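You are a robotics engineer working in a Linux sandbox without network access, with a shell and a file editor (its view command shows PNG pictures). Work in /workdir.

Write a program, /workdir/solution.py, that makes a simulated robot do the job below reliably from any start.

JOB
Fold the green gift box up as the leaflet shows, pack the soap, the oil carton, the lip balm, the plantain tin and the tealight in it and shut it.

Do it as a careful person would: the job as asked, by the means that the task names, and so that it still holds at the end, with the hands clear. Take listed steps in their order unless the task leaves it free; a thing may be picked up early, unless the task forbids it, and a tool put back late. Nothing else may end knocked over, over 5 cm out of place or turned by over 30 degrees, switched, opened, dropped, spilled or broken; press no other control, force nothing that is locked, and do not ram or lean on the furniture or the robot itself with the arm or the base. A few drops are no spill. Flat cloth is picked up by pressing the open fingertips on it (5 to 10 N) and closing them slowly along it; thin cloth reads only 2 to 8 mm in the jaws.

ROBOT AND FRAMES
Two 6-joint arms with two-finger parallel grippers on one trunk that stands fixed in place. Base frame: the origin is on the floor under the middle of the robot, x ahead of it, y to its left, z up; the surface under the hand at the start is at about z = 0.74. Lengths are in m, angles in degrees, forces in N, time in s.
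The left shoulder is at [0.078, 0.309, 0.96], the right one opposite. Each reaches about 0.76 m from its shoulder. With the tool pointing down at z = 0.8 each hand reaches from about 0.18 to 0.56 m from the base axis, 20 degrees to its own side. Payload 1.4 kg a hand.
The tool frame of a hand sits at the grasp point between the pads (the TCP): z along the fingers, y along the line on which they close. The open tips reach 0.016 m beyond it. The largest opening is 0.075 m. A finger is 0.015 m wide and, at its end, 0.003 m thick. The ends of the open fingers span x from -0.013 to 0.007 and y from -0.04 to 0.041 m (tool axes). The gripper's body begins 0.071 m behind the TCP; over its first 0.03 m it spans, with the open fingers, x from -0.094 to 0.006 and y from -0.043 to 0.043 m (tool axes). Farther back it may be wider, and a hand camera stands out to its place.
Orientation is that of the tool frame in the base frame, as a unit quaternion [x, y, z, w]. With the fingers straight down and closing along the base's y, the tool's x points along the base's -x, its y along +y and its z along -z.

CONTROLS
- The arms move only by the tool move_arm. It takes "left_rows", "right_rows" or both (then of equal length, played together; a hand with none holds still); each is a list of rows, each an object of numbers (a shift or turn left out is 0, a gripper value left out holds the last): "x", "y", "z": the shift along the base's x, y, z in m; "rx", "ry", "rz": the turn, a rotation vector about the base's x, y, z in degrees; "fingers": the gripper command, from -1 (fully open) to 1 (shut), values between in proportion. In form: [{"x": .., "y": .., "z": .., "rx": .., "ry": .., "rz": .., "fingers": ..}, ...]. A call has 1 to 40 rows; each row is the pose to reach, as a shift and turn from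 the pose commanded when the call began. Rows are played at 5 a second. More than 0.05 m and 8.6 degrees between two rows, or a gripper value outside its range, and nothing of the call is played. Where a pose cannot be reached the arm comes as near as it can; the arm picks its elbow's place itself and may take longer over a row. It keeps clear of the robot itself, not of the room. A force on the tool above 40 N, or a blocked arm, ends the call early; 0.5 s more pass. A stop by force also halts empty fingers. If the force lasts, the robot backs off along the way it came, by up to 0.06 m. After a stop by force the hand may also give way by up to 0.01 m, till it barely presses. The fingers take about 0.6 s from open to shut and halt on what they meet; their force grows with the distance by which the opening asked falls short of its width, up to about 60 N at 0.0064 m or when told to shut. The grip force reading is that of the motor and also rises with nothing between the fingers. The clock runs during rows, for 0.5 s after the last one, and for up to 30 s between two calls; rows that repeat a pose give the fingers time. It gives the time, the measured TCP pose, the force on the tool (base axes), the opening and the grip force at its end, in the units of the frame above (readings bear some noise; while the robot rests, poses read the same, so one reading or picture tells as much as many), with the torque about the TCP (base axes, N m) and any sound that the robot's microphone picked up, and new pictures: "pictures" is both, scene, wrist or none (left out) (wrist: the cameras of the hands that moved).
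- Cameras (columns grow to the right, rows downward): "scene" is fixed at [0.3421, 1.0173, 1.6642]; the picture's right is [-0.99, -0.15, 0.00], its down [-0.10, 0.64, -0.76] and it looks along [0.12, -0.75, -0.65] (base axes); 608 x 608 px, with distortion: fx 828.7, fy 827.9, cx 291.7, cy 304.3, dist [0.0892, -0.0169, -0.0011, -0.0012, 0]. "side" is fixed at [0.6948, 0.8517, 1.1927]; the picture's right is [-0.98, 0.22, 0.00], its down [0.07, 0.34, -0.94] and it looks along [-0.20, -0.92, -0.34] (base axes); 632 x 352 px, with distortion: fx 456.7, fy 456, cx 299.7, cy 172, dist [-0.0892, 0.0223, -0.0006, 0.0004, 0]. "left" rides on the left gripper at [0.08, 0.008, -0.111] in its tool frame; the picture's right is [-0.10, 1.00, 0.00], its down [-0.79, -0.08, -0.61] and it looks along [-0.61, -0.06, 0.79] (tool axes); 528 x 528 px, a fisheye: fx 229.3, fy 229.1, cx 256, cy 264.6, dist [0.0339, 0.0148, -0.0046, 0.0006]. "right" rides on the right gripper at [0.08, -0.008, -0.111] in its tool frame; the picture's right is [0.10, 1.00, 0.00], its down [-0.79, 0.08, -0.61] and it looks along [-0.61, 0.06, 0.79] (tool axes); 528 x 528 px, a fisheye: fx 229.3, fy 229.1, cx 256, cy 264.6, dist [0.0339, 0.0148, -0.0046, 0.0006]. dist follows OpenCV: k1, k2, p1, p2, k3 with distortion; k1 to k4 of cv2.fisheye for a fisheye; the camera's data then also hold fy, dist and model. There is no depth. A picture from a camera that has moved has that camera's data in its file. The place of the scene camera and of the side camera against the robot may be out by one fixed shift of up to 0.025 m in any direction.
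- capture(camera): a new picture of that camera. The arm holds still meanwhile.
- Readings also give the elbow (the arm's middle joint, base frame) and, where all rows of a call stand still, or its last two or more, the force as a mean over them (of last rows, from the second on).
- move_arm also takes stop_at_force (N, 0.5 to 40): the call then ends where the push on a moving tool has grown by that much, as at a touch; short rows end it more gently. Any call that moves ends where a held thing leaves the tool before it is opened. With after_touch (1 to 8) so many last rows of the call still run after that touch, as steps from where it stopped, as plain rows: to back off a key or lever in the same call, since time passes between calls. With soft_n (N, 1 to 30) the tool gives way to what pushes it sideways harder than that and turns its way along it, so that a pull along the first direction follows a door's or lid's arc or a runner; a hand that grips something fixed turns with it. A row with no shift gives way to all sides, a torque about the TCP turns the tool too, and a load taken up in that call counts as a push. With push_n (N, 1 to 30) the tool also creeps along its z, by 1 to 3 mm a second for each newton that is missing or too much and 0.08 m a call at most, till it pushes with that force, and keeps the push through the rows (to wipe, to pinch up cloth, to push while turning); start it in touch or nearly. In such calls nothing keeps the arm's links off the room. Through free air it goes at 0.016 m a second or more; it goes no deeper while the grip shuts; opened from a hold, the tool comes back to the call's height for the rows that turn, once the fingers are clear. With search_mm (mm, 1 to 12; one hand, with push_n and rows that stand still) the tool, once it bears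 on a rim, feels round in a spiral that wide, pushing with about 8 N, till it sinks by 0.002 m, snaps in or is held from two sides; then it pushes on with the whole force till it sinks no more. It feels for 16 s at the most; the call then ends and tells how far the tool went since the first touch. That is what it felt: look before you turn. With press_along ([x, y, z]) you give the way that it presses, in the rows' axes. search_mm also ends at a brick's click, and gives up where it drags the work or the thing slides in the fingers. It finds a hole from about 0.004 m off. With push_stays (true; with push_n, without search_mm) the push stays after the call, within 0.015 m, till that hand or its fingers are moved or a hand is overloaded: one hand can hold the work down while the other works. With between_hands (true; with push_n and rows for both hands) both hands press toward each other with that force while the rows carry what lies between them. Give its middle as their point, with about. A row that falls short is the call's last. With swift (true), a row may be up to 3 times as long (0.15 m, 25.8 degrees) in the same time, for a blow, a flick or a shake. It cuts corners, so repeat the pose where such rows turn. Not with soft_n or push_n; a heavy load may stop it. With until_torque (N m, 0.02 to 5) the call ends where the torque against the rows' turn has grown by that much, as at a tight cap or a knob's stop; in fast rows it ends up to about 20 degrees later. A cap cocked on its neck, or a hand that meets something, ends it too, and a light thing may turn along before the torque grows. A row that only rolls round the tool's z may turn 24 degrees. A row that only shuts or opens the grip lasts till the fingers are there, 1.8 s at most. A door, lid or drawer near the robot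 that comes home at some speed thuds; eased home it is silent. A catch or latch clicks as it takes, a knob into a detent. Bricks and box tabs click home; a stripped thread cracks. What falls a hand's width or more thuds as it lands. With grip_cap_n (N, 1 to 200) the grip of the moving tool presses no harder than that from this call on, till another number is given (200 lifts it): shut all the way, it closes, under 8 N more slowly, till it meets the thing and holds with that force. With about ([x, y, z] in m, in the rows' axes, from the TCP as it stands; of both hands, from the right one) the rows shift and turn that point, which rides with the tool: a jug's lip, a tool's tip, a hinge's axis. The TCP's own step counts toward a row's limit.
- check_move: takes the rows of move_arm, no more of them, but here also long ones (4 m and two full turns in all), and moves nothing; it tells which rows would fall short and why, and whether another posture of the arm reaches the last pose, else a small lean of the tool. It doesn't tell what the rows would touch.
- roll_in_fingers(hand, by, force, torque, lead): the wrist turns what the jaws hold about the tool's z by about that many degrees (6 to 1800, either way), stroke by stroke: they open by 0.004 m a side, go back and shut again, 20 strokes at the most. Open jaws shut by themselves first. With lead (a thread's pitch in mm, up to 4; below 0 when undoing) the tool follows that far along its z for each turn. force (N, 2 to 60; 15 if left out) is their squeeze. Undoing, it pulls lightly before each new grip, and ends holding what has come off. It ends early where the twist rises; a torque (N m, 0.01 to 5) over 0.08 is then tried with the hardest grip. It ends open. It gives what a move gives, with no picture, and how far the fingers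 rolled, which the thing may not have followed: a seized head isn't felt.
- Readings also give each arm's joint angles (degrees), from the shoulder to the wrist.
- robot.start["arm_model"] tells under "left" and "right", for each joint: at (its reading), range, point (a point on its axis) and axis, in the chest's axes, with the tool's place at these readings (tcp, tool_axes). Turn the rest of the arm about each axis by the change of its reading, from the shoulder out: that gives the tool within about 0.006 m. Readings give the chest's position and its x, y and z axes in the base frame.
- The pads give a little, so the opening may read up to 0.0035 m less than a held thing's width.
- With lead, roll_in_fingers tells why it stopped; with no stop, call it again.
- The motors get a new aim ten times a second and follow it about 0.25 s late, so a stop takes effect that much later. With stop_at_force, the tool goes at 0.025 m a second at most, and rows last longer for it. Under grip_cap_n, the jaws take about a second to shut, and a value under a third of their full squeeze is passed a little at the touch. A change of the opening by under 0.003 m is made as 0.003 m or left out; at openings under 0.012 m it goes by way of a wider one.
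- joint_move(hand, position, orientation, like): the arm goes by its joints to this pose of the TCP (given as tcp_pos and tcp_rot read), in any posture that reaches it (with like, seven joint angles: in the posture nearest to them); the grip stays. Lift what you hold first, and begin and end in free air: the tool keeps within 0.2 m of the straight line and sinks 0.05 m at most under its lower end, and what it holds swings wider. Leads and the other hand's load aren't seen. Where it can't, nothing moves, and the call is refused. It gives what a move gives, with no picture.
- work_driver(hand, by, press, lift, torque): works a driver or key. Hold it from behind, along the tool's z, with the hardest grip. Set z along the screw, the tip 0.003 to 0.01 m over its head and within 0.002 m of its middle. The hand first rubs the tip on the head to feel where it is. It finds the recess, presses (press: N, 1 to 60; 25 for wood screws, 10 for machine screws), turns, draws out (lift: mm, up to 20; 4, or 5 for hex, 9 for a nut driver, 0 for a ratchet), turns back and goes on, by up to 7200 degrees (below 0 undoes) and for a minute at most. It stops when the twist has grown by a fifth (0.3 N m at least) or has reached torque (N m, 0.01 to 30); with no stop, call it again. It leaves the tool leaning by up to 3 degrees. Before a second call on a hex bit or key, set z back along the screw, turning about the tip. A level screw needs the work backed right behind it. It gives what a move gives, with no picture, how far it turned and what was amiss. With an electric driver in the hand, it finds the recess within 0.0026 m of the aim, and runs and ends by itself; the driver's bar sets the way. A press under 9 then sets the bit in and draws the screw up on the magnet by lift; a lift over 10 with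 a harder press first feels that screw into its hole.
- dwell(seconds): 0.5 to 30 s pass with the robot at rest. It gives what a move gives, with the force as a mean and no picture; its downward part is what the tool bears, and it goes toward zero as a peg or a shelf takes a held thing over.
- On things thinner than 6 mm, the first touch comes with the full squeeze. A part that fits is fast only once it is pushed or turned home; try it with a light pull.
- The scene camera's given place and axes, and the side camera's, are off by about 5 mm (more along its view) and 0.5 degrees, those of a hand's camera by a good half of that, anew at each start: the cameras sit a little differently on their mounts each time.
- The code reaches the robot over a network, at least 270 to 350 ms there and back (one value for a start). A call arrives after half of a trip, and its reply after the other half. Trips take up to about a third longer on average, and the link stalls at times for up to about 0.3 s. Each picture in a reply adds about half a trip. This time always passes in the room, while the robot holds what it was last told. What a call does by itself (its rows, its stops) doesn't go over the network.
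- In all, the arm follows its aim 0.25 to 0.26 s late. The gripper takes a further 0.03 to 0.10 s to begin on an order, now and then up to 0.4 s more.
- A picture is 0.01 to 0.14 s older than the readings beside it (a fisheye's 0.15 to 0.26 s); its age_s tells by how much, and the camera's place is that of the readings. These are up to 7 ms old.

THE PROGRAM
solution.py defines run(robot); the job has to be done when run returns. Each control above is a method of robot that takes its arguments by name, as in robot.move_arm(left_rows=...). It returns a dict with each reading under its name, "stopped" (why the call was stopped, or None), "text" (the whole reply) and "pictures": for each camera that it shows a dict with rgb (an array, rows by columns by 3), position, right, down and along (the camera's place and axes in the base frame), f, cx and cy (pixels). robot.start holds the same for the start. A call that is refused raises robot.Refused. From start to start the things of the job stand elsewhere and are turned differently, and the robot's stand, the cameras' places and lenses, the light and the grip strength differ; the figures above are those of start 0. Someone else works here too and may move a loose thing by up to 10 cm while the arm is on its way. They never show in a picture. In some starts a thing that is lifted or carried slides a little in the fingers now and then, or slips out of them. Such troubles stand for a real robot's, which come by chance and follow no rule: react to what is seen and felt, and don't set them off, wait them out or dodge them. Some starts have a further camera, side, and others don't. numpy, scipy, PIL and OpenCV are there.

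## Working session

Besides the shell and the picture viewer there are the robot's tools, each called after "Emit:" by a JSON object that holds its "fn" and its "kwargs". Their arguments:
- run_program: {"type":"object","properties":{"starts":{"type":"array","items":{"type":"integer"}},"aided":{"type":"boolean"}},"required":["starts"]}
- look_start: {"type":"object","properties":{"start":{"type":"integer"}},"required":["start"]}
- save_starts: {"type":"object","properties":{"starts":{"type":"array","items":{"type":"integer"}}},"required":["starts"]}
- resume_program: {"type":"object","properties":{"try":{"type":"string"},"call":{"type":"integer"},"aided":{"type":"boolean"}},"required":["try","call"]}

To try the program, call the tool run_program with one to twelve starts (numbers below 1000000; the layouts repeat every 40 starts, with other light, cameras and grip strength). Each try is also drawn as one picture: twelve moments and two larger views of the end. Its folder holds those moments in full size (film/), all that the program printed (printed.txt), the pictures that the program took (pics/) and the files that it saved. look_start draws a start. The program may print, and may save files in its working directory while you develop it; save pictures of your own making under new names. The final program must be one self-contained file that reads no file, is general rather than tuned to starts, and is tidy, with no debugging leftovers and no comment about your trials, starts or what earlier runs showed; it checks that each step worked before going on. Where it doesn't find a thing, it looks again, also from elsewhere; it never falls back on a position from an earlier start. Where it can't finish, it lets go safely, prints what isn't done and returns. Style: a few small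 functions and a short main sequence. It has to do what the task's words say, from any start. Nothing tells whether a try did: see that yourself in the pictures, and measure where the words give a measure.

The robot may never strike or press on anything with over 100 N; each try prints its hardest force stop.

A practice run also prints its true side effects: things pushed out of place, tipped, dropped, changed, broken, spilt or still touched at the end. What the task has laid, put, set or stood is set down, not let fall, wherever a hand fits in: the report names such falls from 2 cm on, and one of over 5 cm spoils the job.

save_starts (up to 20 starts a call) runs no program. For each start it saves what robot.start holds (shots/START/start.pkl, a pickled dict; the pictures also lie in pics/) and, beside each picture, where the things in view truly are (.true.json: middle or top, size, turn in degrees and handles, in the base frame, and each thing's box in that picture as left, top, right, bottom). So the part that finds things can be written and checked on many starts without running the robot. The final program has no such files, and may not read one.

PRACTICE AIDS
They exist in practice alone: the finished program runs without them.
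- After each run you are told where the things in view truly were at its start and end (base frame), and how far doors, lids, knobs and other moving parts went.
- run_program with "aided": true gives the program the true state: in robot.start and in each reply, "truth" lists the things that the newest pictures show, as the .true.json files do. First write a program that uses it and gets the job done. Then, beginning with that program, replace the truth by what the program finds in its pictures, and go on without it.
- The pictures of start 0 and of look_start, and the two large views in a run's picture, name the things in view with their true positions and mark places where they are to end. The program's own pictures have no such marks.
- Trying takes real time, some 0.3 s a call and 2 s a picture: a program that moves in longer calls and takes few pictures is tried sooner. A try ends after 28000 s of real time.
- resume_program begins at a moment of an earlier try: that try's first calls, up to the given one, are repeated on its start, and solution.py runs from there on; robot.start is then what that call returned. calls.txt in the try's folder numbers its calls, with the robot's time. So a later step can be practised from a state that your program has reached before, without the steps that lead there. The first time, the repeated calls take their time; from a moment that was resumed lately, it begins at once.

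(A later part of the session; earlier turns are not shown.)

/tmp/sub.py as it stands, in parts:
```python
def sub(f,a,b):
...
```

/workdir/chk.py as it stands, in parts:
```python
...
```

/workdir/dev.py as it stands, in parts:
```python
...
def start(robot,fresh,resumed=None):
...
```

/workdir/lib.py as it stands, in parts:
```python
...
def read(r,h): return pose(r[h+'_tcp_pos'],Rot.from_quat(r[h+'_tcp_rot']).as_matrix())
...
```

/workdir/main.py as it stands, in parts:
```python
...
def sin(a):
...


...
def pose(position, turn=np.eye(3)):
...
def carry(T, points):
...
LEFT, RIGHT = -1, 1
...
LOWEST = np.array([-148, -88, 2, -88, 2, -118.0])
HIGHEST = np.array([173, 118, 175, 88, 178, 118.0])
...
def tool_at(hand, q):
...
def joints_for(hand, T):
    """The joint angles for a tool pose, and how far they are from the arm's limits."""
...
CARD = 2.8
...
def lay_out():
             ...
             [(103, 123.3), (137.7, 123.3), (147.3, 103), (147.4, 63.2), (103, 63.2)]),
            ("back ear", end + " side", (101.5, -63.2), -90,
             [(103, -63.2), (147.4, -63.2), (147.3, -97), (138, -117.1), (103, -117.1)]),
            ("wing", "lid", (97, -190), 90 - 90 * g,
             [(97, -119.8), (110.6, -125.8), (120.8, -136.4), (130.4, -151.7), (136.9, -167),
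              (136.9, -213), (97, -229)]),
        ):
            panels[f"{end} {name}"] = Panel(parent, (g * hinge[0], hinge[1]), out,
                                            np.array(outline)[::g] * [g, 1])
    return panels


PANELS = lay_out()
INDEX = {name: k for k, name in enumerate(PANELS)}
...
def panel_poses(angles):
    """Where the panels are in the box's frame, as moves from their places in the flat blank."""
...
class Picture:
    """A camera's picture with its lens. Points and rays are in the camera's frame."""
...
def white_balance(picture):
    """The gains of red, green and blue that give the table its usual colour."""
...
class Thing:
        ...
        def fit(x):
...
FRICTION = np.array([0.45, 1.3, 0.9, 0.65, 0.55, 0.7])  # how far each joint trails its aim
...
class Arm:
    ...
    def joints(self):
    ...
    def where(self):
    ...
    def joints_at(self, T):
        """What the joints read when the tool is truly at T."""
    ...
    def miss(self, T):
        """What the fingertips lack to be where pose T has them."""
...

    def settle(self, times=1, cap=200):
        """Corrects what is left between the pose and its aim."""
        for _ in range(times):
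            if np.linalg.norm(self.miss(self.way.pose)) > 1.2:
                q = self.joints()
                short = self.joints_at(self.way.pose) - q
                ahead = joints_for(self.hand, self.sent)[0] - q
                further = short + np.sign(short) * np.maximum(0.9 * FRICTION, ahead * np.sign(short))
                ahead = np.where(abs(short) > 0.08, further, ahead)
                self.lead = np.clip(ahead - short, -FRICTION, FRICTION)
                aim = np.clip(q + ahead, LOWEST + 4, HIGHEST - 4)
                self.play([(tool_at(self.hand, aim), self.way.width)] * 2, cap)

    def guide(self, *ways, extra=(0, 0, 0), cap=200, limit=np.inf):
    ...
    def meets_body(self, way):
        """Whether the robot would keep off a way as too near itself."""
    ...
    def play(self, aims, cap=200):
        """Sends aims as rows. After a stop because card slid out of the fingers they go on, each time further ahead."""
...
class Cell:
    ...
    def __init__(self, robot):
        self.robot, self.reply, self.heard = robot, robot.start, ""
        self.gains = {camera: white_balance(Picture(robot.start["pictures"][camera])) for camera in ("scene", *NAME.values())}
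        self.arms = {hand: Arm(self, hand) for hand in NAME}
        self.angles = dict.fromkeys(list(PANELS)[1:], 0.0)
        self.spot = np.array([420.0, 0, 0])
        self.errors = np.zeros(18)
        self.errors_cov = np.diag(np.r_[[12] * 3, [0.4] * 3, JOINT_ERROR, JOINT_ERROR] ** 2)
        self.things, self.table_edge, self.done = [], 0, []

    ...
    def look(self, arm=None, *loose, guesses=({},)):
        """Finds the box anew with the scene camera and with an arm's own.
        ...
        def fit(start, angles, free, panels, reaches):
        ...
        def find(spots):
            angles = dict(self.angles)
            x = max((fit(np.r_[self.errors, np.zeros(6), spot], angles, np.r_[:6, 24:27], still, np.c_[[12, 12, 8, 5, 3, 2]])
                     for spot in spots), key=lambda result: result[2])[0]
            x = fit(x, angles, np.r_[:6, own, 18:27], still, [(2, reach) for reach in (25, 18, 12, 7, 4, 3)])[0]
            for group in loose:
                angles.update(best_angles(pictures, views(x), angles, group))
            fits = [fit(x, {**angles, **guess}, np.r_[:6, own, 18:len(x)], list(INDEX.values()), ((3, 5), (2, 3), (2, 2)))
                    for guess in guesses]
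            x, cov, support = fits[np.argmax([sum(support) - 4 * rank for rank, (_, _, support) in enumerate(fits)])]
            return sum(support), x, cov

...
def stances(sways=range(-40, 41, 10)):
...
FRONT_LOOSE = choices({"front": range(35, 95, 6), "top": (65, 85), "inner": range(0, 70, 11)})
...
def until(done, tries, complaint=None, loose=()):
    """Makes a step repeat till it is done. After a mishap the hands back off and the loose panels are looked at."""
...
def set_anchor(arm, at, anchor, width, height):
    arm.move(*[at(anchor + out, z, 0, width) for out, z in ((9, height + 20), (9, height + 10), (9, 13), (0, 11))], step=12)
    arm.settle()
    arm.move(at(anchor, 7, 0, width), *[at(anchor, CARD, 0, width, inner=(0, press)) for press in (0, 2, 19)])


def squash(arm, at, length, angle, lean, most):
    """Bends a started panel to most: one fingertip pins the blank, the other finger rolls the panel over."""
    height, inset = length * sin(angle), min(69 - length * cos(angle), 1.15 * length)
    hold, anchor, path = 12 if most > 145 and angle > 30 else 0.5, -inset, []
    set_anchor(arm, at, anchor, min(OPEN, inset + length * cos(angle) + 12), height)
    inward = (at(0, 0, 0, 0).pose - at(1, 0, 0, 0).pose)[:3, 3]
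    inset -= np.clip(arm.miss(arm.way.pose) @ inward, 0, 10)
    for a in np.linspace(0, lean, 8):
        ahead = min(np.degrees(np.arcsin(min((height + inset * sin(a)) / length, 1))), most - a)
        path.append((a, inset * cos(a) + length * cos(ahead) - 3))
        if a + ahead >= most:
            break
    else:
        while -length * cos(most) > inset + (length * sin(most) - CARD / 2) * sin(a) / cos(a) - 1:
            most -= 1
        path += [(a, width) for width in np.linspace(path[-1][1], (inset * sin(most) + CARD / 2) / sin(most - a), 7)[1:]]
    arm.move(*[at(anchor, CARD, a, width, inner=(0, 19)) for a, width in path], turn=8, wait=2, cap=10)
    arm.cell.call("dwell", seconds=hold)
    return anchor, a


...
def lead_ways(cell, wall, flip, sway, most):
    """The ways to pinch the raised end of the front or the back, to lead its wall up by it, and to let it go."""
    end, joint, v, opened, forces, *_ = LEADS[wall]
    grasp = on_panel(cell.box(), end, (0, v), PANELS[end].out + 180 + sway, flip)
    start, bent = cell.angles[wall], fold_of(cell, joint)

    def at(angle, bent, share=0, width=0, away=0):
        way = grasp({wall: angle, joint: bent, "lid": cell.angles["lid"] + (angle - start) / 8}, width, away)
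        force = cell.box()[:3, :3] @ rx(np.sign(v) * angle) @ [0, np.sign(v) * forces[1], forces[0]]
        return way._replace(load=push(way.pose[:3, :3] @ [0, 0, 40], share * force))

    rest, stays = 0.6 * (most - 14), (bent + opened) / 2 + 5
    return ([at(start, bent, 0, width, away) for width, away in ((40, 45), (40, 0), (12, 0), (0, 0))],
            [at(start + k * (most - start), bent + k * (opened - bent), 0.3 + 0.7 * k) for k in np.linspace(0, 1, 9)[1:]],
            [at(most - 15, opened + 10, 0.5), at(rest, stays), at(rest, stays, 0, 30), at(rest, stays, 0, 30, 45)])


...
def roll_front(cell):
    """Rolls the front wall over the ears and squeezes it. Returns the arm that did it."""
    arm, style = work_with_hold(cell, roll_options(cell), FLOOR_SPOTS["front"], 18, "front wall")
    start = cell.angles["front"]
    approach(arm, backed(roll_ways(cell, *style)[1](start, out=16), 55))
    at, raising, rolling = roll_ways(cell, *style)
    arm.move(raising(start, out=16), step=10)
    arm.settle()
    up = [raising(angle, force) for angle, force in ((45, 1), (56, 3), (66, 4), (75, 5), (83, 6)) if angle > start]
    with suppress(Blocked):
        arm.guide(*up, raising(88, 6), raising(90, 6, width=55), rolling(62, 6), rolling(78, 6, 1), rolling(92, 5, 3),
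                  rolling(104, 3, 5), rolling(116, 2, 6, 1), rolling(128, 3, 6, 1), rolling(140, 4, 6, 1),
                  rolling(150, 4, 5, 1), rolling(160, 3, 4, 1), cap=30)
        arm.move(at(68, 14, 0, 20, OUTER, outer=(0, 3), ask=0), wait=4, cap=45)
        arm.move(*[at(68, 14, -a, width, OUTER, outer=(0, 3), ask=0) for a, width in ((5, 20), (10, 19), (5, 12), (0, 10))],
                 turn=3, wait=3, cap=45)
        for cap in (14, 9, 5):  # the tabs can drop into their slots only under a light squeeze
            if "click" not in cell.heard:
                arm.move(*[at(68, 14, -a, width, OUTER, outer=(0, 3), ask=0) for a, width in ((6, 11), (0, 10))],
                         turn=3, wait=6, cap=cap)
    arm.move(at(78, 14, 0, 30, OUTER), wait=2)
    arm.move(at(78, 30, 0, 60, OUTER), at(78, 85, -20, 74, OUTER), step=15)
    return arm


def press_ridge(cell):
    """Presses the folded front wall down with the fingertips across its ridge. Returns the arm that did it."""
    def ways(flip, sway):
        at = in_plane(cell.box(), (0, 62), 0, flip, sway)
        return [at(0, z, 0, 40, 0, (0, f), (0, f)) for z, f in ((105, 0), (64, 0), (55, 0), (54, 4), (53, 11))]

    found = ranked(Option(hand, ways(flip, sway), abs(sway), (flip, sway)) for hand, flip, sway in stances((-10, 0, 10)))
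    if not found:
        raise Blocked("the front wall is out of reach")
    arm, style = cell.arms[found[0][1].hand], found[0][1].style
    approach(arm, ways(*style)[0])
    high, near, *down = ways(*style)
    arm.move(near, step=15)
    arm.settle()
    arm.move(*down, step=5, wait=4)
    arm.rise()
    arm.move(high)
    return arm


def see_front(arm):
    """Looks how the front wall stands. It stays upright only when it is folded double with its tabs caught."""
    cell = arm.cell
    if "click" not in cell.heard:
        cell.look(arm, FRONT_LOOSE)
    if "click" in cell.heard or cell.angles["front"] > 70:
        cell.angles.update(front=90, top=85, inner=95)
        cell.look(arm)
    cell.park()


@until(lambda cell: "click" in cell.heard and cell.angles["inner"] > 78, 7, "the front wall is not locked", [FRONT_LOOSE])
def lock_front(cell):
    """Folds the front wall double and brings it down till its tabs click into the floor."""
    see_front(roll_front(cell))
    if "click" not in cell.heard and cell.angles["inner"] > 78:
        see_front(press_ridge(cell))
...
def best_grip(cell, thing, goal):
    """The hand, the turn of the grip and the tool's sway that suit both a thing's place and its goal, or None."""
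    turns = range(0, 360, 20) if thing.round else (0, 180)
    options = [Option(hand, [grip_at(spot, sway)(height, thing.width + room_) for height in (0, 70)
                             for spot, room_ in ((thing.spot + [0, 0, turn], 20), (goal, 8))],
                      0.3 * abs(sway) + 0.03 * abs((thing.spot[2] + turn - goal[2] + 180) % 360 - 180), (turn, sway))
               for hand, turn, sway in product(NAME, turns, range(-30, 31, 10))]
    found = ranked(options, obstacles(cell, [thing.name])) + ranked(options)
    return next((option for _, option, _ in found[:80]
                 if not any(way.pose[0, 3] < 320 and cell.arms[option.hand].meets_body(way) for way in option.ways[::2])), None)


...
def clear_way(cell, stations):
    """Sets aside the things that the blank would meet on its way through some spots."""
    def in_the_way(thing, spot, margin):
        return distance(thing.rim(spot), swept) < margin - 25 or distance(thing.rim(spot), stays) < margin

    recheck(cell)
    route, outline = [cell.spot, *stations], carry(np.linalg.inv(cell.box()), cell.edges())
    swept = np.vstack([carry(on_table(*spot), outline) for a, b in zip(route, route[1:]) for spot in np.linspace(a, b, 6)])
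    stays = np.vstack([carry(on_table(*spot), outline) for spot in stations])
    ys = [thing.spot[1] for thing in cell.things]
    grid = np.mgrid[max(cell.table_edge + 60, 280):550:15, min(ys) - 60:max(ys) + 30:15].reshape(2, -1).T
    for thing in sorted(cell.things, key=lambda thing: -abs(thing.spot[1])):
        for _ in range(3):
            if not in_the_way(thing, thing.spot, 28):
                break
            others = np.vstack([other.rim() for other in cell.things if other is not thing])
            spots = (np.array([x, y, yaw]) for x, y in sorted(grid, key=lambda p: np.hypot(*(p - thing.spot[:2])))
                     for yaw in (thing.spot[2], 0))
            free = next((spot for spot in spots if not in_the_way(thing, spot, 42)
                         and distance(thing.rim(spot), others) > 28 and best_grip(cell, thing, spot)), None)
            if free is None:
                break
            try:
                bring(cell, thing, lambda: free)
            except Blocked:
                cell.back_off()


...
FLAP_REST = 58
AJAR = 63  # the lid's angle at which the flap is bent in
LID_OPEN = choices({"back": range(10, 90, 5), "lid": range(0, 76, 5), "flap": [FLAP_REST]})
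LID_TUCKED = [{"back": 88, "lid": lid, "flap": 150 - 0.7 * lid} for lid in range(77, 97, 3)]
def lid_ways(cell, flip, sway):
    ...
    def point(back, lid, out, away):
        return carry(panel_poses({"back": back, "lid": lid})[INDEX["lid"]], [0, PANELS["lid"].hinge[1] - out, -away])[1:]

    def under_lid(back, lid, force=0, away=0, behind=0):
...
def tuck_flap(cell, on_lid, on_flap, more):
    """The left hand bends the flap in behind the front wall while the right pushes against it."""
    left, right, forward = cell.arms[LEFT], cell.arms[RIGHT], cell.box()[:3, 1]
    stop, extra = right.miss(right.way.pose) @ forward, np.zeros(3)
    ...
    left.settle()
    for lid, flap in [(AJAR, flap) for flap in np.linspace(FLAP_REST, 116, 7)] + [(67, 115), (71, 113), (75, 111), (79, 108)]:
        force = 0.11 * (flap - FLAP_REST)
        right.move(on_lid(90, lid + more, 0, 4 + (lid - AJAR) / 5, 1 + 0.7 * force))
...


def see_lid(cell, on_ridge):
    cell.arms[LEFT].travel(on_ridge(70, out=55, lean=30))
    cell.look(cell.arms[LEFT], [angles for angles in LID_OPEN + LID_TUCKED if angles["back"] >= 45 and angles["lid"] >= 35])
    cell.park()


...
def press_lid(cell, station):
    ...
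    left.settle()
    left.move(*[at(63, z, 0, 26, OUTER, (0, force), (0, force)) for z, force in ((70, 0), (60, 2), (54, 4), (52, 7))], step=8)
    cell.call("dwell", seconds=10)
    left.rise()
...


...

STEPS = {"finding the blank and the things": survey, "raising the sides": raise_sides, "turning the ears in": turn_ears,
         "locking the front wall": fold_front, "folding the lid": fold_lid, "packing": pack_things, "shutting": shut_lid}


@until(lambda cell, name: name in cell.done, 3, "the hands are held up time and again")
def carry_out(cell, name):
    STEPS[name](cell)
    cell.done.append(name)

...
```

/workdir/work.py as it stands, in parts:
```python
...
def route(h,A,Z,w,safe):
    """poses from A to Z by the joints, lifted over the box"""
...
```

```bash
cd /workdir && cp main.py /tmp/before.py && cat > /tmp/e7.py <<'EOF'
exec(open('/tmp/sub.py').read())
sub('3_arms.py','''white_balance(Picture(robot.start["pictures"][camera])) for camera in''','''white_balance(Picture(robot.start["pictures"][camera]))
                      for camera in''')
sub('3_arms.py','''            x = max((fit(np.r_[self.errors, np.zeros(6), spot], angles, np.r_[:6, 24:27], still, np.c_[[12, 12, 8, 5, 3, 2]])
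                     for spot in spots), key=lambda result: result[2])[0]
''','''            x = max((fit(np.r_[self.errors, np.zeros(6), spot], angles, np.r_[:6, 24:27], still,
                         np.c_[[12, 12, 8, 5, 3, 2]]) for spot in spots), key=lambda result: result[2])[0]
''')
sub('3_arms.py','''list(INDEX.values()), ((3, 5), (2, 3), (2, 2)))
                    for guess in guesses]''','''list(INDEX.values()),
                        ((3, 5), (2, 3), (2, 2))) for guess in guesses]''')
sub('3_arms.py','''    def settle(self, times=1, cap=200):
        """Corrects what is left between the pose and its aim."""
        for _ in range(times):
            if np.linalg.norm(self.miss(self.way.pose)) > 1.2:
                q = self.joints()
                short = self.joints_at(self.way.pose) - q
                ahead = joints_for(self.hand, self.sent)[0] - q
                further = short + np.sign(short) * np.maximum(0.9 * FRICTION, ahead * np.sign(short))
                ahead = np.where(abs(short) > 0.08, further, ahead)
                self.lead = np.clip(ahead - short, -FRICTION, FRICTION)
                aim = np.clip(q + ahead, LOWEST + 4, HIGHEST - 4)
                self.play([(tool_at(self.hand, aim), self.way.width)] * 2, cap)
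''','''    def settle(self, cap=200):
        """Corrects what is left between the pose and its aim."""
        if np.linalg.norm(self.miss(self.way.pose)) > 1.2:
            q = self.joints()
            short = self.joints_at(self.way.pose) - q
            ahead = joints_for(self.hand, self.sent)[0] - q
            further = short + np.sign(short) * np.maximum(0.9 * FRICTION, ahead * np.sign(short))
            ahead = np.where(abs(short) > 0.08, further, ahead)
            self.lead = np.clip(ahead - short, -FRICTION, FRICTION)
            aim = np.clip(q + ahead, LOWEST + 4, HIGHEST - 4)
            self.play([(tool_at(self.hand, aim), self.way.width)] * 2, cap)
''')
sub('5_fold.py','''(9, 13), (0, 11))], step=12)''','''(9, 13), (0, 11))],
             step=12)''')
sub('5_fold.py','''        path += [(a, width) for width in np.linspace(path[-1][1], (inset * sin(most) + CARD / 2) / sin(most - a), 7)[1:]]
''','''        narrowest = (inset * sin(most) + CARD / 2) / sin(most - a)
        path += [(a, width) for width in np.linspace(path[-1][1], narrowest, 7)[1:]]
''')
sub('5_fold.py','''0.3 + 0.7 * k) for k in np.linspace(0, 1, 9)[1:]],''','''0.3 + 0.7 * k)
             for k in np.linspace(0, 1, 9)[1:]],''')
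sub('5_fold.py','''ask=0) for a, width in ((5, 20), (10, 19), (5, 12), (0, 10))],
                 turn=3, wait=3, cap=45)''','''ask=0)
                   for a, width in ((5, 20), (10, 19), (5, 12), (0, 10))], turn=3, wait=3, cap=45)''')
sub('5_fold.py','''(flip, sway)) for hand, flip, sway in stances((-10, 0, 10)))''','''(flip, sway))
                   for hand, flip, sway in stances((-10, 0, 10)))''')
sub('5_fold.py','''@until(lambda cell: "click" in cell.heard and cell.angles["inner"] > 78, 7, "the front wall is not locked", [FRONT_LOOSE])
''','''def is_folded(cell):
    return cell.angles["inner"] > 78


@until(lambda cell: is_folded(cell) and "click" in cell.heard, 7, "the front wall is not locked", [FRONT_LOOSE])
''')
sub('5_fold.py','''    if "click" not in cell.heard and cell.angles["inner"] > 78:''','''    if is_folded(cell) and "click" not in cell.heard:''')
sub('5_fold.py','''cell.angles["front"] > 70:''','''cell.angles["front"] > 63:''')
sub('6_pack.py','''    return next((option for _, option, _ in found[:80]
                 if not any(way.pose[0, 3] < 320 and cell.arms[option.hand].meets_body(way) for way in option.ways[::2])), None)
''','''    for _, option, _ in found[:80]:
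        if not any(way.pose[0, 3] < 320 and cell.arms[option.hand].meets_body(way) for way in option.ways[::2]):
            return option
    return None
''')
sub('6_pack.py','thing.width + room_)','thing.width + spare)')
sub('6_pack.py','for spot, room_ in','for spot, spare in')
sub('6_pack.py','''outline) for a, b in zip(route, route[1:]) for spot''','''outline)
                       for a, b in zip(route, route[1:]) for spot''')
sub('7_main.py','''        return carry(panel_poses({"back": back, "lid": lid})[INDEX["lid"]], [0, PANELS["lid"].hinge[1] - out, -away])[1:]
''','''        poses = panel_poses({"back": back, "lid": lid})
        return carry(poses[INDEX["lid"]], [0, PANELS["lid"].hinge[1] - out, -away])[1:]
''')
sub('7_main.py','''    for lid, flap in [(AJAR, flap) for flap in np.linspace(FLAP_REST, 116, 7)] + [(67, 115), (71, 113), (75, 111), (79, 108)]:
''','''    bending = [(AJAR, flap) for flap in np.linspace(FLAP_REST, 116, 7)]
    for lid, flap in bending + [(67, 115), (71, 113), (75, 111), (79, 108)]:
''')
sub('7_main.py','''    cell.look(cell.arms[LEFT], [angles for angles in LID_OPEN + LID_TUCKED if angles["back"] >= 45 and angles["lid"] >= 35])
''','''    swung = [angles for angles in LID_OPEN + LID_TUCKED if angles["back"] >= 45 and angles["lid"] >= 35]
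    cell.look(cell.arms[LEFT], swung)
''')
sub('7_main.py','''(0, force), (0, force)) for z, force in ((70, 0)''','''(0, force), (0, force))
                for z, force in ((70, 0)''')
sub('7_main.py','''STEPS = {"finding the blank and the things": survey, "raising the sides": raise_sides, "turning the ears in": turn_ears,
         "locking the front wall": fold_front, "folding the lid": fold_lid, "packing": pack_things, "shutting": shut_lid}
''','''STEPS = {"finding the blank and the things": survey,
         "raising the sides": raise_sides,
         "turning the ears in": turn_ears,
         "locking the front wall": fold_front,
         "folding the lid": fold_lid,
         "packing": pack_things,
         "shutting": shut_lid}
''')
EOF
python3 /tmp/e7.py && python3 build.py && python3 chk.py; awk 'length>120{print FILENAME":"FNR": "$0}' src/*.py; python3 - <<'EOF'
import ast,difflib
a,b=(ast.unparse(ast.parse(open(f).read())).split('\n') for f in ('/tmp/before.py','/workdir/main.py'))
print('\n'.join(l[:170] for l in difflib.unified_diff([x.strip() for x in a],[x.strip() for x in b],n=0,lineterm='') if not l.startswith('@@')))
EOF
grep -n "open(\|import\|print(" main.py; sed -n '/^def prise/,/^def set_anchor/p;/^def roll_front/,/^def press_ridge/p' main.py; cp main.py solution.py; cp main.py /workdir/old/final1.py
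```

```text
unused []
long []
--- 
+++ 
-def settle(self, times=1, cap=200):
+def settle(self, cap=200):
-for _ in range(times):
-path += [(a, width) for width in np.linspace(path[-1][1], (inset * sin(most) + CARD / 2) / sin(most - a), 7)[1:]]
+narrowest = (inset * sin(most) + CARD / 2) / sin(most - a)
+path += [(a, width) for width in np.linspace(path[-1][1], narrowest, 7)[1:]]
-if 'click' in cell.heard or cell.angles['front'] > 70:
+if 'click' in cell.heard or cell.angles['front'] > 63:
-@until(lambda cell: 'click' in cell.heard and cell.angles['inner'] > 78, 7, 'the front wall is not locked', [FRONT_LOOSE])
+def is_folded(cell):
+return cell.angles['inner'] > 78
+
+@until(lambda cell: is_folded(cell) and 'click' in cell.heard, 7, 'the front wall is not locked', [FRONT_LOOSE])
-if 'click' not in cell.heard and cell.angles['inner'] > 78:
+if is_folded(cell) and 'click' not in cell.heard:
-options = [Option(hand, [grip_at(spot, sway)(height, thing.width + room_) for height in (0, 70) for spot, room_ in ((thing.spot + [0, 0, turn], 20), (goal, 8))], 0.3 * a
+options = [Option(hand, [grip_at(spot, sway)(height, thing.width + spare) for height in (0, 70) for spot, spare in ((thing.spot + [0, 0, turn], 20), (goal, 8))], 0.3 * a
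-return next((option for _, option, _ in found[:80] if not any((way.pose[0, 3] < 320 and cell.arms[option.hand].meets_body(way) for way in option.ways[::2]))), None)
+for _, option, _ in found[:80]:
+if not any((way.pose[0, 3] < 320 and cell.arms[option.hand].meets_body(way) for way in option.ways[::2])):
+return option
+return None
-return carry(panel_poses({'back': back, 'lid': lid})[INDEX['lid']], [0, PANELS['lid'].hinge[1] - out, -away])[1:]
+poses = panel_poses({'back': back, 'lid': lid})
+return carry(poses[INDEX['lid']], [0, PANELS['lid'].hinge[1] - out, -away])[1:]
-for lid, flap in [(AJAR, flap) for flap in np.linspace(FLAP_REST, 116, 7)] + [(67, 115), (71, 113), (75, 111), (79, 108)]:
+bending = [(AJAR, flap) for flap in np.linspace(FLAP_REST, 116, 7)]
+for lid, flap in bending + [(67, 115), (71, 113), (75, 111), (79, 108)]:
-cell.look(cell.arms[LEFT], [angles for angles in LID_OPEN + LID_TUCKED if angles['back'] >= 45 and angles['lid'] >= 35])
+swung = [angles for angles in LID_OPEN + LID_TUCKED if angles['back'] >= 45 and angles['lid'] >= 35]
+cell.look(cell.arms[LEFT], swung)
6:import math
7:import re
8:from collections import namedtuple
9:from contextlib import suppress
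10:from functools import lru_cache, partial
11:from itertools import product
13:import cv2
14:import numpy as np
15:from scipy.ndimage import map_coordinates
16:from scipy.spatial.transform import Rotation
1782:        print("The box is folded, packed and shut.")
1786:        print(f"Stopped because {trouble}. Not done: {', '.join(name for name in STEPS if name not in cell.done)}.")
def prise(arm, at, length, lean, play, firm):
    """Starts a flat panel: one fingertip pins the blank, the other nips the panel's edge and tips it up.

    The fingertips may slide together by play and no more. A firm stroke nips harder just before the crease yields.
    """
    width, edge = length + 16, length - 3
    level, anchor = -atan(CARD, width), edge - width
    arm.move(*[at(length + 6, z, -9, width, OUTER) for z in (20, 8)], step=12)
    arm.settle()
    arm.move(*[at(length + 6, z, -9, width, OUTER, outer=(0, press)) for z, press in ((4, 0), (0, 0), (0, 3))],
             *[at(x, 0, -9, width, OUTER, outer=(-2, 3)) for x in (length + 3, length, edge)],
             *[at(edge, 0, a, width, OUTER, outer=(0, 3)) for a in (-6, level)],
             at(edge, 0, level, width, OUTER, (0, 9.5), (0, 13)))
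    arm.way = arm.way._replace(width=0)
    arm.move(at(anchor, CARD, level, width, INNER, (0, 9.5), (0, 13), ask=0), wait=1, cap=8)
    stages = [(np.linspace(level, lean, 8), 17, 8, 1)]
    if firm:
        stages, play = [((level, 4, 11), 17, 8, 0), ((11,), 23, 12, 3), ((17, 23, 29, 35), 24, 12, 1)], play - 1.5
    for leans, press, cap, wait in stages:
        if arm.width() < width - play:
            arm.way = arm.way._replace(width=arm.width() + 4)
            arm.move(at(anchor, 20, 0, width))
            raise Blocked("a fingertip has slid")
        arm.move(*[at(anchor, CARD, a, width - 2 * (a > level), inner=(0, press), ask=0) for a in leans],
                 turn=8, wait=wait, cap=cap)
    arm.way = arm.way._replace(width=arm.width())
    return anchor, leans[-1]


def set_anchor(arm, at, anchor, width, height):
def roll_front(cell):
    """Rolls the front wall over the ears and squeezes it. Returns the arm that did it."""
    arm, style = work_with_hold(cell, roll_options(cell), FLOOR_SPOTS["front"], 18, "front wall")
    start = cell.angles["front"]
    approach(arm, backed(roll_ways(cell, *style)[1](start, out=16), 55))
    at, raising, rolling = roll_ways(cell, *style)
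    arm.move(raising(start, out=16), step=10)
    arm.settle()
    up = [raising(angle, force) for angle, force in ((45, 1), (56, 3), (66, 4), (75, 5), (83, 6)) if angle > start]
    with suppress(Blocked):
        arm.guide(*up, raising(88, 6), raising(90, 6, width=55), rolling(62, 6), rolling(78, 6, 1), rolling(92, 5, 3),
                  rolling(104, 3, 5), rolling(116, 2, 6, 1), rolling(128, 3, 6, 1), rolling(140, 4, 6, 1),
                  rolling(150, 4, 5, 1), rolling(160, 3, 4, 1), cap=30)
        arm.move(at(68, 14, 0, 20, OUTER, outer=(0, 3), ask=0), wait=4, cap=45)
        arm.move(*[at(68, 14, -a, width, OUTER, outer=(0, 3), ask=0)
                   for a, width in ((5, 20), (10, 19), (5, 12), (0, 10))], turn=3, wait=3, cap=45)
        for cap in (14, 9, 5):  # the tabs can drop into their slots only under a light squeeze
            if "click" not in cell.heard:
                arm.move(*[at(68, 14, -a, width, OUTER, outer=(0, 3), ask=0) for a, width in ((6, 11), (0, 10))],
                         turn=3, wait=6, cap=cap)
    arm.move(at(78, 14, 0, 30, OUTER), wait=2)
    arm.move(at(78, 30, 0, 60, OUTER), at(78, 85, -20, 74, OUTER), step=15)
    return arm


def press_ridge(cell):
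```

Emit:
{"fn": "run_program", "kwargs": {"starts": [201,204,207,211,214,215,220,224,229,233,235,238], "aided": false}}

```text
start 201: the program ran to its end; ended at 1858 s after 829 calls; force stops 1, the hardest at 40 N; side effects: none; picture: runs/106_start201/film.png
truly, at the start (base frame, m): green gift box middle [0.49, -0.077, 0.741], turned 173.0 degrees; soap middle [0.436, 0.279, 0.75], turned 140.0 degrees; green gift box inside top [0.49, -0.079, 0.743], turned 173.0 degrees; oil carton middle [0.465, -0.492, 0.751], turned -94.0 degrees; lip balm middle [0.499, -0.42, 0.751], turned -168.0 degrees; plantain tin middle [0.418, 0.171, 0.749], turned -90.0 degrees; tealight middle [0.493, 0.168, 0.748], turned -20.0 degrees; green gift box right lid wing middle [0.354, -0.242, 0.741], turned to 0.0 degrees (shut 90.0, open 0.0); green gift box lid middle [0.469, -0.253, 0.741], turned to -0.0 degrees (shut 90.0, open 0.0); green gift box lid flap middle [0.459, -0.334, 0.741], turned to 0.0 degrees (shut 90.0, open 0.0); lid middle [0.23, 0.66, 0.974], turned -140.0 degrees; green gift box right back ear middle [0.354, -0.152, 0.741], turned to 0.0 degrees (shut 90.0, open 0.0); lavender oil bottle middle [0.23, 0.66, 0.94], turned -140.0 degrees; green gift box back wall middle [0.479, -0.168, 0.741], turned to -0.0 degrees (shut 90.0, open 0.0); green gift box right side middle [0.365, -0.062, 0.741], turned to 0.0 degrees (shut 90.0, open 0.0); green gift box left lid wing middle [0.583, -0.27, 0.741], turned to 0.0 degrees (shut 90.0, open 0.0)
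truly, at the end (base frame, m): green gift box middle [0.444, 0.004, 0.741], turned -179.0 degrees; soap middle [0.489, 0.023, 0.753], turned 90.0 degrees; green gift box inside top [0.444, 0.002, 0.743], turned -179.0 degrees; plantain tin middle [0.426, 0.025, 0.752], turned -145.0 degrees; tealight middle [0.378, 0.024, 0.751], turned -76.0 degrees; lid middle [0.23, 0.66, 0.974], turned -140.0 degrees; lavender oil bottle middle [0.23, 0.66, 0.94], turned -140.0 degrees; eucalyptus oil bottle middle [0.23, 0.73, 0.94], turned 180.0 degrees; desk fan middle [0.491, 0.725, 1.099], turned -176.0 degrees; green gift box right front ear middle [0.371, 0.067, 0.766], turned to 89.6 degrees (shut 90.0, open 0.0); green gift box right back ear middle [0.371, -0.06, 0.766], turned to 89.5 degrees (shut 90.0, open 0.0)
truly, parts that move: green gift box right lid wing turns from 90 (shut) to 0 (open) degrees: 0 at the start, 0 to 160.6 on the way, 91 at the end; green gift box lid turns from 90 (shut) to 0 (open) degrees: -0 at the start, -0.2 to 95.2 on the way, 95.2 at the end; green gift box lid flap turns from 90 (shut) to 0 (open) degrees: 0 at the start, 0 to 122.3 on the way, 84.5 at the end; green gift box right back ear turns from 90 (shut) to 0 (open) degrees: 0 at the start, -9.6 to 149.3 on the way, 89.5 at the end; green gift box back wall turns from 90 (shut) to 0 (open) degrees: -0 at the start, -1.1 to 90.5 on the way, 87.9 at the end; green gift box right side turns from 90 (shut) to 0 (open) degrees: 0 at the start, 0 to 139.7 on the way, 89.7 at the end; green gift box left lid wing turns from 90 (shut) to 0 (open) degrees: 0 at the start, 0 to 155.7 on the way, 92.3 at the end; desk fan speed dial turns from 0 (shut) to 120 (open) degrees: 0 at the start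, 0 to 0 on the way, 0 at the end
The box is folded, packed and shut.

start 204: the program ran to its end; ended at 2197 s after 993 calls; force stops 0; side effects: none; picture: runs/106_start204/film.png
truly, at the start (base frame, m): green gift box middle [0.455, 0.0, 0.741], turned 166.0 degrees; soap middle [0.391, 0.382, 0.75], turned 46.0 degrees; green gift box inside top [0.455, -0.002, 0.743], turned 166.0 degrees; oil carton middle [0.408, -0.37, 0.751], turned -118.0 degrees; lip balm middle [0.438, -0.308, 0.751], turned -90.0 degrees; plantain tin middle [0.359, 0.267, 0.749], turned -161.0 degrees; tealight middle [0.485, 0.291, 0.748], turned -7.0 degrees; green gift box right front ear middle [0.355, 0.119, 0.741], turned to -0.0 degrees (shut 90.0, open 0.0); green gift box inner wall middle [0.49, 0.142, 0.741], turned to -0.0 degrees (shut 90.0, open 0.0); green gift box wall top middle [0.484, 0.116, 0.741], turned to -0.0 degrees (shut 90.0, open 0.0); green gift box right lid wing middle [0.301, -0.148, 0.741], turned to 0.0 degrees (shut 90.0, open 0.0); green gift box front wall middle [0.477, 0.089, 0.741], turned to -0.0 degrees (shut 90.0, open 0.0); green gift box right back ear middle [0.312, -0.059, 0.741], turned to 0.0 degrees (shut 90.0, open 0.0); green gift box right side middle [0.333, 0.03, 0.741], turned to 0.0 degrees (shut 90.0, open 0.0); green gift box lid middle [0.414, -0.172, 0.741], turned to -0.0 degrees (shut 90.0, open 0.0); green gift box back wall middle [0.434, -0.089, 0.741], turned to -0.0 degrees (shut 90.0, open 0.0)
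truly, at the end (base frame, m): green gift box middle [0.401, 0.006, 0.741], turned -180.0 degrees; soap middle [0.444, 0.023, 0.753], turned 90.0 degrees; green gift box inside top [0.401, 0.004, 0.743], turned -180.0 degrees; oil carton middle [0.443, -0.028, 0.754], turned -90.0 degrees; lip balm middle [0.353, -0.03, 0.754], turned -90.0 degrees; plantain tin middle [0.384, 0.026, 0.752], turned -156.0 degrees; tealight middle [0.335, 0.023, 0.751], turned -13.0 degrees; lid middle [0.18, 0.76, 0.974], turned -140.0 degrees; lavender oil bottle middle [0.18, 0.76, 0.94], turned -140.0 degrees; green gift box right front ear middle [0.328, 0.069, 0.766], turned to 89.6 degrees (shut 90.0, open 0.0); green gift box wall top middle [0.401, 0.07, 0.791], turned to 90.2 degrees (shut 90.0, open 0.0); green gift box right back ear middle [0.327, -0.058, 0.766], turned to 89.4 degrees (shut 90.0, open 0.0); green gift box front wall middle [0.401, 0.073, 0.766], turned to 89.4 degrees (shut 90.0, open 0.0); green gift box inner wall middle [0.401, 0.066, 0.766], turned to 89.0 degrees (shut 90.0, open 0.0)
truly, parts that move: green gift box right front ear turns from 90 (shut) to 0 (open) degrees: -0 at the start, -9.2 to 149.5 on the way, 89.6 at the end; green gift box inner wall turns from 90 (shut) to 0 (open) degrees: -0 at the start, -4.4 to 109.4 on the way, 89 at the end; green gift box wall top turns from 90 (shut) to 0 (open) degrees: -0 at the start, -0.3 to 129.1 on the way, 90.2 at the end; green gift box right lid wing turns from 90 (shut) to 0 (open) degrees: 0 at the start, 0 to 152.6 on the way, 90.8 at the end; green gift box front wall turns from 90 (shut) to 0 (open) degrees: -0 at the start, -0.3 to 92.3 on the way, 89.4 at the end; green gift box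 right back ear turns from 90 (shut) to 0 (open) degrees: 0 at the start, -9.2 to 149.8 on the way, 89.4 at the end; green gift box right side turns from 90 (shut) to 0 (open) degrees: 0 at the start, 0 to 139 on the way, 89.8 at the end; green gift box lid turns from 90 (shut) to 0 (open) degrees: -0 at the start, -0.1 to 95.4 on the way, 95.4 at the end
The box is folded, packed and shut.

start 207: the program ran to its end; ended at 2003 s after 884 calls; force stops 0; side effects: none; picture: runs/106_start207/film.png
truly, at the start (base frame, m): green gift box middle [0.479, 0.014, 0.741], turned -170.0 degrees; soap middle [0.468, 0.383, 0.75], turned 43.0 degrees; green gift box inside top [0.479, 0.012, 0.743], turned -170.0 degrees; oil carton middle [0.457, -0.386, 0.751], turned -91.0 degrees; lip balm middle [0.444, -0.307, 0.751], turned -101.0 degrees; plantain tin middle [0.395, 0.296, 0.749], turned 17.0 degrees; tealight middle [0.517, 0.297, 0.748], turned 123.0 degrees; lavender oil bottle middle [0.23, 0.76, 0.94], turned -140.0 degrees; green gift box right back ear middle [0.37, -0.096, 0.741], turned to 0.0 degrees (shut 90.0, open 0.0); green gift box right lid wing middle [0.395, -0.183, 0.741], turned to 0.0 degrees (shut 90.0, open 0.0); green gift box right side middle [0.355, -0.007, 0.741], turned to 0.0 degrees (shut 90.0, open 0.0); eucalyptus oil bottle middle [0.23, 0.83, 0.94], turned 180.0 degrees; green gift box back wall middle [0.494, -0.076, 0.741], turned to -0.0 degrees (shut 90.0, open 0.0); green gift box right front ear middle [0.339, 0.084, 0.741], turned to -0.0 degrees (shut 90.0, open 0.0); green gift box lid middle [0.508, -0.161, 0.741], turned to -0.0 degrees (shut 90.0, open 0.0); green gift box lid flap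 middle [0.522, -0.241, 0.741], turned to 0.0 degrees (shut 90.0, open 0.0)
truly, at the end (base frame, m): green gift box middle [0.442, 0.01, 0.741], turned -179.0 degrees; soap middle [0.487, 0.03, 0.753], turned 91.0 degrees; green gift box inside top [0.442, 0.009, 0.743], turned -179.0 degrees; oil carton middle [0.482, -0.021, 0.754], turned -90.0 degrees; lip balm middle [0.392, -0.022, 0.754], turned -89.0 degrees; plantain tin middle [0.426, 0.027, 0.752], turned 7.0 degrees; tealight middle [0.378, 0.029, 0.751], turned 118.0 degrees; lavender oil bottle middle [0.23, 0.76, 0.94], turned -140.0 degrees; lid middle [0.23, 0.83, 0.974], turned 180.0 degrees; eucalyptus oil bottle middle [0.23, 0.83, 0.94], turned 180.0 degrees; green gift box right front ear middle [0.369, 0.073, 0.766], turned to 89.6 degrees (shut 90.0, open 0.0); desk fan middle [0.491, 0.825, 1.099], turned -176.0 degrees; green gift box wall top middle [0.441, 0.074, 0.791], turned to 88.7 degrees (shut 90.0, open 0.0)
truly, parts that move: green gift box right back ear turns from 90 (shut) to 0 (open) degrees: 0 at the start, -16.8 to 149.1 on the way, 89.4 at the end; green gift box right lid wing turns from 90 (shut) to 0 (open) degrees: 0 at the start, 0 to 159.7 on the way, 87.9 at the end; green gift box right side turns from 90 (shut) to 0 (open) degrees: 0 at the start, 0 to 142.1 on the way, 89.8 at the end; green gift box back wall turns from 90 (shut) to 0 (open) degrees: -0 at the start, -0.5 to 90.5 on the way, 87.7 at the end; green gift box right front ear turns from 90 (shut) to 0 (open) degrees: -0 at the start, -16.8 to 149.6 on the way, 89.6 at the end; green gift box lid turns from 90 (shut) to 0 (open) degrees: -0 at the start, -0.1 to 95.4 on the way, 95.4 at the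 end; green gift box lid flap turns from 90 (shut) to 0 (open) degrees: 0 at the start, 0 to 116.8 on the way, 84.2 at the end; green gift box front wall turns from 90 (shut) to 0 (open) degrees: -0 at the start, -0.6 to 91.5 on the way, 89.4 at the end
The box is folded, packed and shut.

start 211: the program ran to its end; ended at 1750 s after 809 calls; force stops 0; side effects: none; picture: runs/106_start211/film.png
truly, at the start (base frame, m): green gift box middle [0.426, 0.08, 0.741], turned 171.0 degrees; soap middle [0.396, 0.386, 0.75], turned -93.0 degrees; green gift box inside top [0.425, 0.079, 0.743], turned 171.0 degrees; oil carton middle [0.41, -0.359, 0.751], turned 76.0 degrees; lip balm middle [0.461, -0.276, 0.751], turned -120.0 degrees; plantain tin middle [0.393, 0.307, 0.749], turned 80.0 degrees; tealight middle [0.493, 0.299, 0.748], turned -76.0 degrees; lid middle [0.18, 0.76, 0.974], turned -140.0 degrees; lavender oil bottle middle [0.18, 0.76, 0.94], turned -140.0 degrees; eucalyptus oil bottle middle [0.18, 0.83, 0.94], turned 180.0 degrees; green gift box lid flap middle [0.387, -0.176, 0.741], turned to 0.0 degrees (shut 90.0, open 0.0); desk fan middle [0.441, 0.825, 1.099], turned -176.0 degrees; green gift box right front ear middle [0.315, 0.191, 0.741], turned to -0.0 degrees (shut 90.0, open 0.0); green gift box inner wall middle [0.448, 0.225, 0.741], turned to -0.0 degrees (shut 90.0, open 0.0); green gift box lid middle [0.399, -0.095, 0.741], turned to -0.0 degrees (shut 90.0, open 0.0); green gift box left lid wing middle [0.513, -0.115, 0.741], turned to 0.0 degrees (shut 90.0, open 0.0)
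truly, at the end (base frame, m): green gift box middle [0.401, 0.005, 0.741], turned -180.0 degrees; soap middle [0.444, 0.02, 0.753], turned -90.0 degrees; green gift box inside top [0.401, 0.004, 0.743], turned -180.0 degrees; oil carton middle [0.44, -0.027, 0.754], turned 91.0 degrees; lip balm middle [0.355, -0.031, 0.754], turned -88.0 degrees; plantain tin middle [0.384, 0.021, 0.752], turned 87.0 degrees; tealight middle [0.334, 0.021, 0.751], turned -84.0 degrees; lid middle [0.18, 0.76, 0.974], turned -140.0 degrees; desk fan middle [0.441, 0.825, 1.099], turned -176.0 degrees; green gift box right front ear middle [0.328, 0.068, 0.766], turned to 89.6 degrees (shut 90.0, open 0.0); green gift box wall top middle [0.4, 0.069, 0.79], turned to 90.6 degrees (shut 90.0, open 0.0); green gift box front wall middle [0.4, 0.072, 0.766], turned to 89.4 degrees (shut 90.0, open 0.0); green gift box right back ear middle [0.327, -0.059, 0.766], turned to 89.4 degrees (shut 90.0, open 0.0); green gift box inner wall middle [0.4, 0.065, 0.766], turned to 88.5 degrees (shut 90.0, open 0.0)
truly, parts that move: green gift box lid flap turns from 90 (shut) to 0 (open) degrees: 0 at the start, 0 to 123.3 on the way, 84.2 at the end; green gift box right front ear turns from 90 (shut) to 0 (open) degrees: -0 at the start, -14.2 to 150 on the way, 89.6 at the end; green gift box inner wall turns from 90 (shut) to 0 (open) degrees: -0 at the start, -1.4 to 109.5 on the way, 88.5 at the end; green gift box lid turns from 90 (shut) to 0 (open) degrees: -0 at the start, -0.2 to 95.4 on the way, 95.4 at the end; green gift box left lid wing turns from 90 (shut) to 0 (open) degrees: 0 at the start, 0 to 154.4 on the way, 91.9 at the end; green gift box wall top turns from 90 (shut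) to 0 (open) degrees: -0 at the start, -0.6 to 126.8 on the way, 90.6 at the end; green gift box front wall turns from 90 (shut) to 0 (open) degrees: -0 at the start, -0.6 to 92 on the way, 89.4 at the end; green gift box right side turns from 90 (shut) to 0 (open) degrees: 0 at the start, 0 to 141.2 on the way, 89.8 at the end
The box is folded, packed and shut.

start 214: the program ran to its end; ended at 2176 s after 988 calls; force stops 0; side effects: none; picture: runs/106_start214/film.png
truly, at the start (base frame, m): green gift box middle [0.489, -0.061, 0.741], turned 177.0 degrees; soap middle [0.442, 0.326, 0.75], turned 51.0 degrees; green gift box inside top [0.489, -0.062, 0.743], turned 177.0 degrees; oil carton middle [0.482, -0.462, 0.751], turned -79.0 degrees; lip balm middle [0.492, -0.41, 0.751], turned -90.0 degrees; plantain tin middle [0.412, 0.218, 0.749], turned -28.0 degrees; tealight middle [0.501, 0.171, 0.748], turned 29.0 degrees; green gift box right front ear middle [0.367, 0.038, 0.741], turned to -0.0 degrees (shut 90.0, open 0.0); green gift box inner wall middle [0.495, 0.086, 0.741], turned to -0.0 degrees (shut 90.0, open 0.0); green gift box right side middle [0.363, -0.055, 0.741], turned to 0.0 degrees (shut 90.0, open 0.0); green gift box wall top middle [0.494, 0.058, 0.741], turned to -0.0 degrees (shut 90.0, open 0.0); green gift box front wall middle [0.493, 0.031, 0.741], turned to -0.0 degrees (shut 90.0, open 0.0); green gift box right back ear middle [0.359, -0.145, 0.741], turned to 0.0 degrees (shut 90.0, open 0.0); green gift box right lid wing middle [0.365, -0.235, 0.741], turned to 0.0 degrees (shut 90.0, open 0.0); green gift box lid flap middle [0.477, -0.319, 0.741], turned to 0.0 degrees (shut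 90.0, open 0.0); green gift box left front ear middle [0.619, 0.026, 0.741], turned to -0.0 degrees (shut 90.0, open 0.0)
truly, at the end (base frame, m): green gift box middle [0.458, 0.117, 0.741], turned 176.0 degrees; soap middle [0.512, 0.123, 0.753], turned 85.0 degrees; green gift box inside top [0.458, 0.116, 0.743], turned 176.0 degrees; oil carton middle [0.498, 0.084, 0.754], turned 94.0 degrees; lip balm middle [0.401, 0.096, 0.754], turned -92.0 degrees; plantain tin middle [0.447, 0.126, 0.752], turned -30.0 degrees; tealight middle [0.391, 0.126, 0.751], turned 13.0 degrees; green gift box right front ear middle [0.391, 0.186, 0.766], turned to 89.6 degrees (shut 90.0, open 0.0); green gift box wall top middle [0.463, 0.181, 0.79], turned to 94.7 degrees (shut 90.0, open 0.0); green gift box front wall middle [0.463, 0.184, 0.766], turned to 89.4 degrees (shut 90.0, open 0.0); green gift box inner wall middle [0.463, 0.177, 0.766], turned to 84.5 degrees (shut 90.0, open 0.0); green gift box right side middle [0.357, 0.125, 0.766], turned to 89.7 degrees (shut 90.0, open 0.0); green gift box left front ear middle [0.535, 0.175, 0.766], turned to 89.6 degrees (shut 90.0, open 0.0)
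truly, parts that move: green gift box right front ear turns from 90 (shut) to 0 (open) degrees: -0 at the start, -13.9 to 150.3 on the way, 89.6 at the end; green gift box inner wall turns from 90 (shut) to 0 (open) degrees: -0 at the start, -0.3 to 109.6 on the way, 84.5 at the end; green gift box right side turns from 90 (shut) to 0 (open) degrees: 0 at the start, 0 to 141.2 on the way, 89.7 at the end; green gift box wall top turns from 90 (shut) to 0 (open) degrees: -0 at the start, -0.4 to 130 on the way, 94.7 at the end; green gift box front wall turns from 90 (shut) to 0 (open) degrees: -0 at the start, -0.5 to 91.5 on the way, 89.4 at the end; green gift box right back ear turns from 90 (shut) to 0 (open) degrees: 0 at the start, -13.8 to 149.2 on the way, 82.3 at the end; green gift box right lid wing turns from 90 (shut) to 0 (open) degrees: 0 at the start, 0 to 155.6 on the way, 90.1 at the end; green gift box lid flap turns from 90 (shut) to 0 (open) degrees: 0 at the start, 0 to 118.7 on the way, 59.5 at the end
Stopped because the lid's flap is not tucked in. Not done: shutting.

start 215: the program ran to its end; ended at 1520 s after 627 calls; force stops 1, the hardest at 40 N; side effects: gift box on the floor; picture: runs/106_start215/film.png
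truly, at the start (base frame, m): green gift box middle [0.524, 0.043, 0.741], turned 167.0 degrees; soap middle [0.502, 0.336, 0.75], turned 148.0 degrees; green gift box inside top [0.524, 0.041, 0.743], turned 167.0 degrees; oil carton middle [0.504, -0.427, 0.751], turned -79.0 degrees; lip balm middle [0.555, -0.339, 0.751], turned 77.0 degrees; plantain tin middle [0.45, 0.24, 0.749], turned 6.0 degrees; tealight middle [0.606, 0.264, 0.748], turned 114.0 degrees; lavender oil bottle middle [0.28, 0.71, 0.94], turned -140.0 degrees; lid middle [0.28, 0.71, 0.974], turned -140.0 degrees; green gift box right lid wing middle [0.372, -0.107, 0.741], turned to 0.0 degrees (shut 90.0, open 0.0); eucalyptus oil bottle middle [0.28, 0.78, 0.94], turned 180.0 degrees; green gift box right back ear middle [0.381, -0.017, 0.741], turned to 0.0 degrees (shut 90.0, open 0.0); green gift box lid flap middle [0.467, -0.209, 0.741], turned to 0.0 degrees (shut 90.0, open 0.0); green gift box lid middle [0.485, -0.13, 0.741], turned to -0.0 degrees (shut 90.0, open 0.0); green gift box back wall middle [0.504, -0.046, 0.741], turned to -0.0 degrees (shut 90.0, open 0.0); green gift box right side middle [0.401, 0.071, 0.741], turned to 0.0 degrees (shut 90.0, open 0.0)
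truly, at the end (base frame, m): green gift box middle [0.387, -0.127, 0.002], turned 5.0 degrees; soap middle [0.502, 0.336, 0.75], turned 148.0 degrees; green gift box inside top [0.387, -0.126, 0.003], turned 5.0 degrees; oil carton middle [0.504, -0.427, 0.751], turned -79.0 degrees; lip balm middle [0.555, -0.339, 0.751], turned 77.0 degrees; plantain tin middle [0.44, 0.267, 0.749], turned -3.0 degrees; tealight middle [0.606, 0.264, 0.748], turned 114.0 degrees; lid middle [0.28, 0.71, 0.974], turned -140.0 degrees; lavender oil bottle middle [0.28, 0.71, 0.94], turned -140.0 degrees
truly, parts that move: green gift box right lid wing turns from 90 (shut) to 0 (open) degrees: 0 at the start, 0 to 2.9 on the way, 2.9 at the end; green gift box right back ear turns from 90 (shut) to 0 (open) degrees: 0 at the start, -11.5 to 149.4 on the way, 78.8 at the end; green gift box lid flap turns from 90 (shut) to 0 (open) degrees: 0 at the start, 0 to 0.7 on the way, 0.6 at the end; green gift box lid turns from 90 (shut) to 0 (open) degrees: -0 at the start, -0.8 to 0.8 on the way, -0.8 at the end; green gift box back wall turns from 90 (shut) to 0 (open) degrees: -0 at the start, -1 to 0.3 on the way, -0.5 at the end; green gift box right side turns from 90 (shut) to 0 (open) degrees: 0 at the start, 0 to 140.1 on the way, 89.6 at the end; green gift box right front ear turns from 90 (shut) to 0 (open) degrees: -0 at the start, -11.5 to 149.9 on the way, 89.6 at the end; green gift box inner wall turns from 90 (shut) to 0 (open) degrees: -0 at the start, -1.4 to 109 on the way, 98.7 at the end
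Stopped because the near wing is out of reach. Not done: folding the lid, packing, shutting.

start 220: the program ran to its end; ended at 2009 s after 922 calls; force stops 0; side effects: none; picture: runs/106_start220/film.png
truly, at the start (base frame, m): green gift box middle [0.339, -0.024, 0.741], turned -164.0 degrees; soap middle [0.305, 0.312, 0.75], turned 79.0 degrees; green gift box inside top [0.34, -0.026, 0.743], turned -164.0 degrees; oil carton middle [0.31, -0.473, 0.751], turned -177.0 degrees; lip balm middle [0.294, -0.369, 0.751], turned 132.0 degrees; plantain tin middle [0.295, 0.231, 0.749], turned 93.0 degrees; tealight middle [0.392, 0.223, 0.748], turned -104.0 degrees; green gift box inner wall middle [0.3, 0.117, 0.741], turned to -0.0 degrees (shut 90.0, open 0.0); green gift box wall top middle [0.307, 0.09, 0.741], turned to -0.0 degrees (shut 90.0, open 0.0); green gift box front wall middle [0.314, 0.064, 0.741], turned to -0.0 degrees (shut 90.0, open 0.0); green gift box left front ear middle [0.436, 0.099, 0.741], turned to -0.0 degrees (shut 90.0, open 0.0); green gift box lid middle [0.387, -0.195, 0.741], turned to -0.0 degrees (shut 90.0, open 0.0); green gift box right lid wing middle [0.277, -0.229, 0.741], turned to 0.0 degrees (shut 90.0, open 0.0); green gift box right front ear middle [0.193, 0.031, 0.741], turned to -0.0 degrees (shut 90.0, open 0.0); green gift box back wall middle [0.364, -0.112, 0.741], turned to -0.0 degrees (shut 90.0, open 0.0); green gift box lid flap middle [0.409, -0.273, 0.741], turned to 0.0 degrees (shut 90.0, open 0.0)
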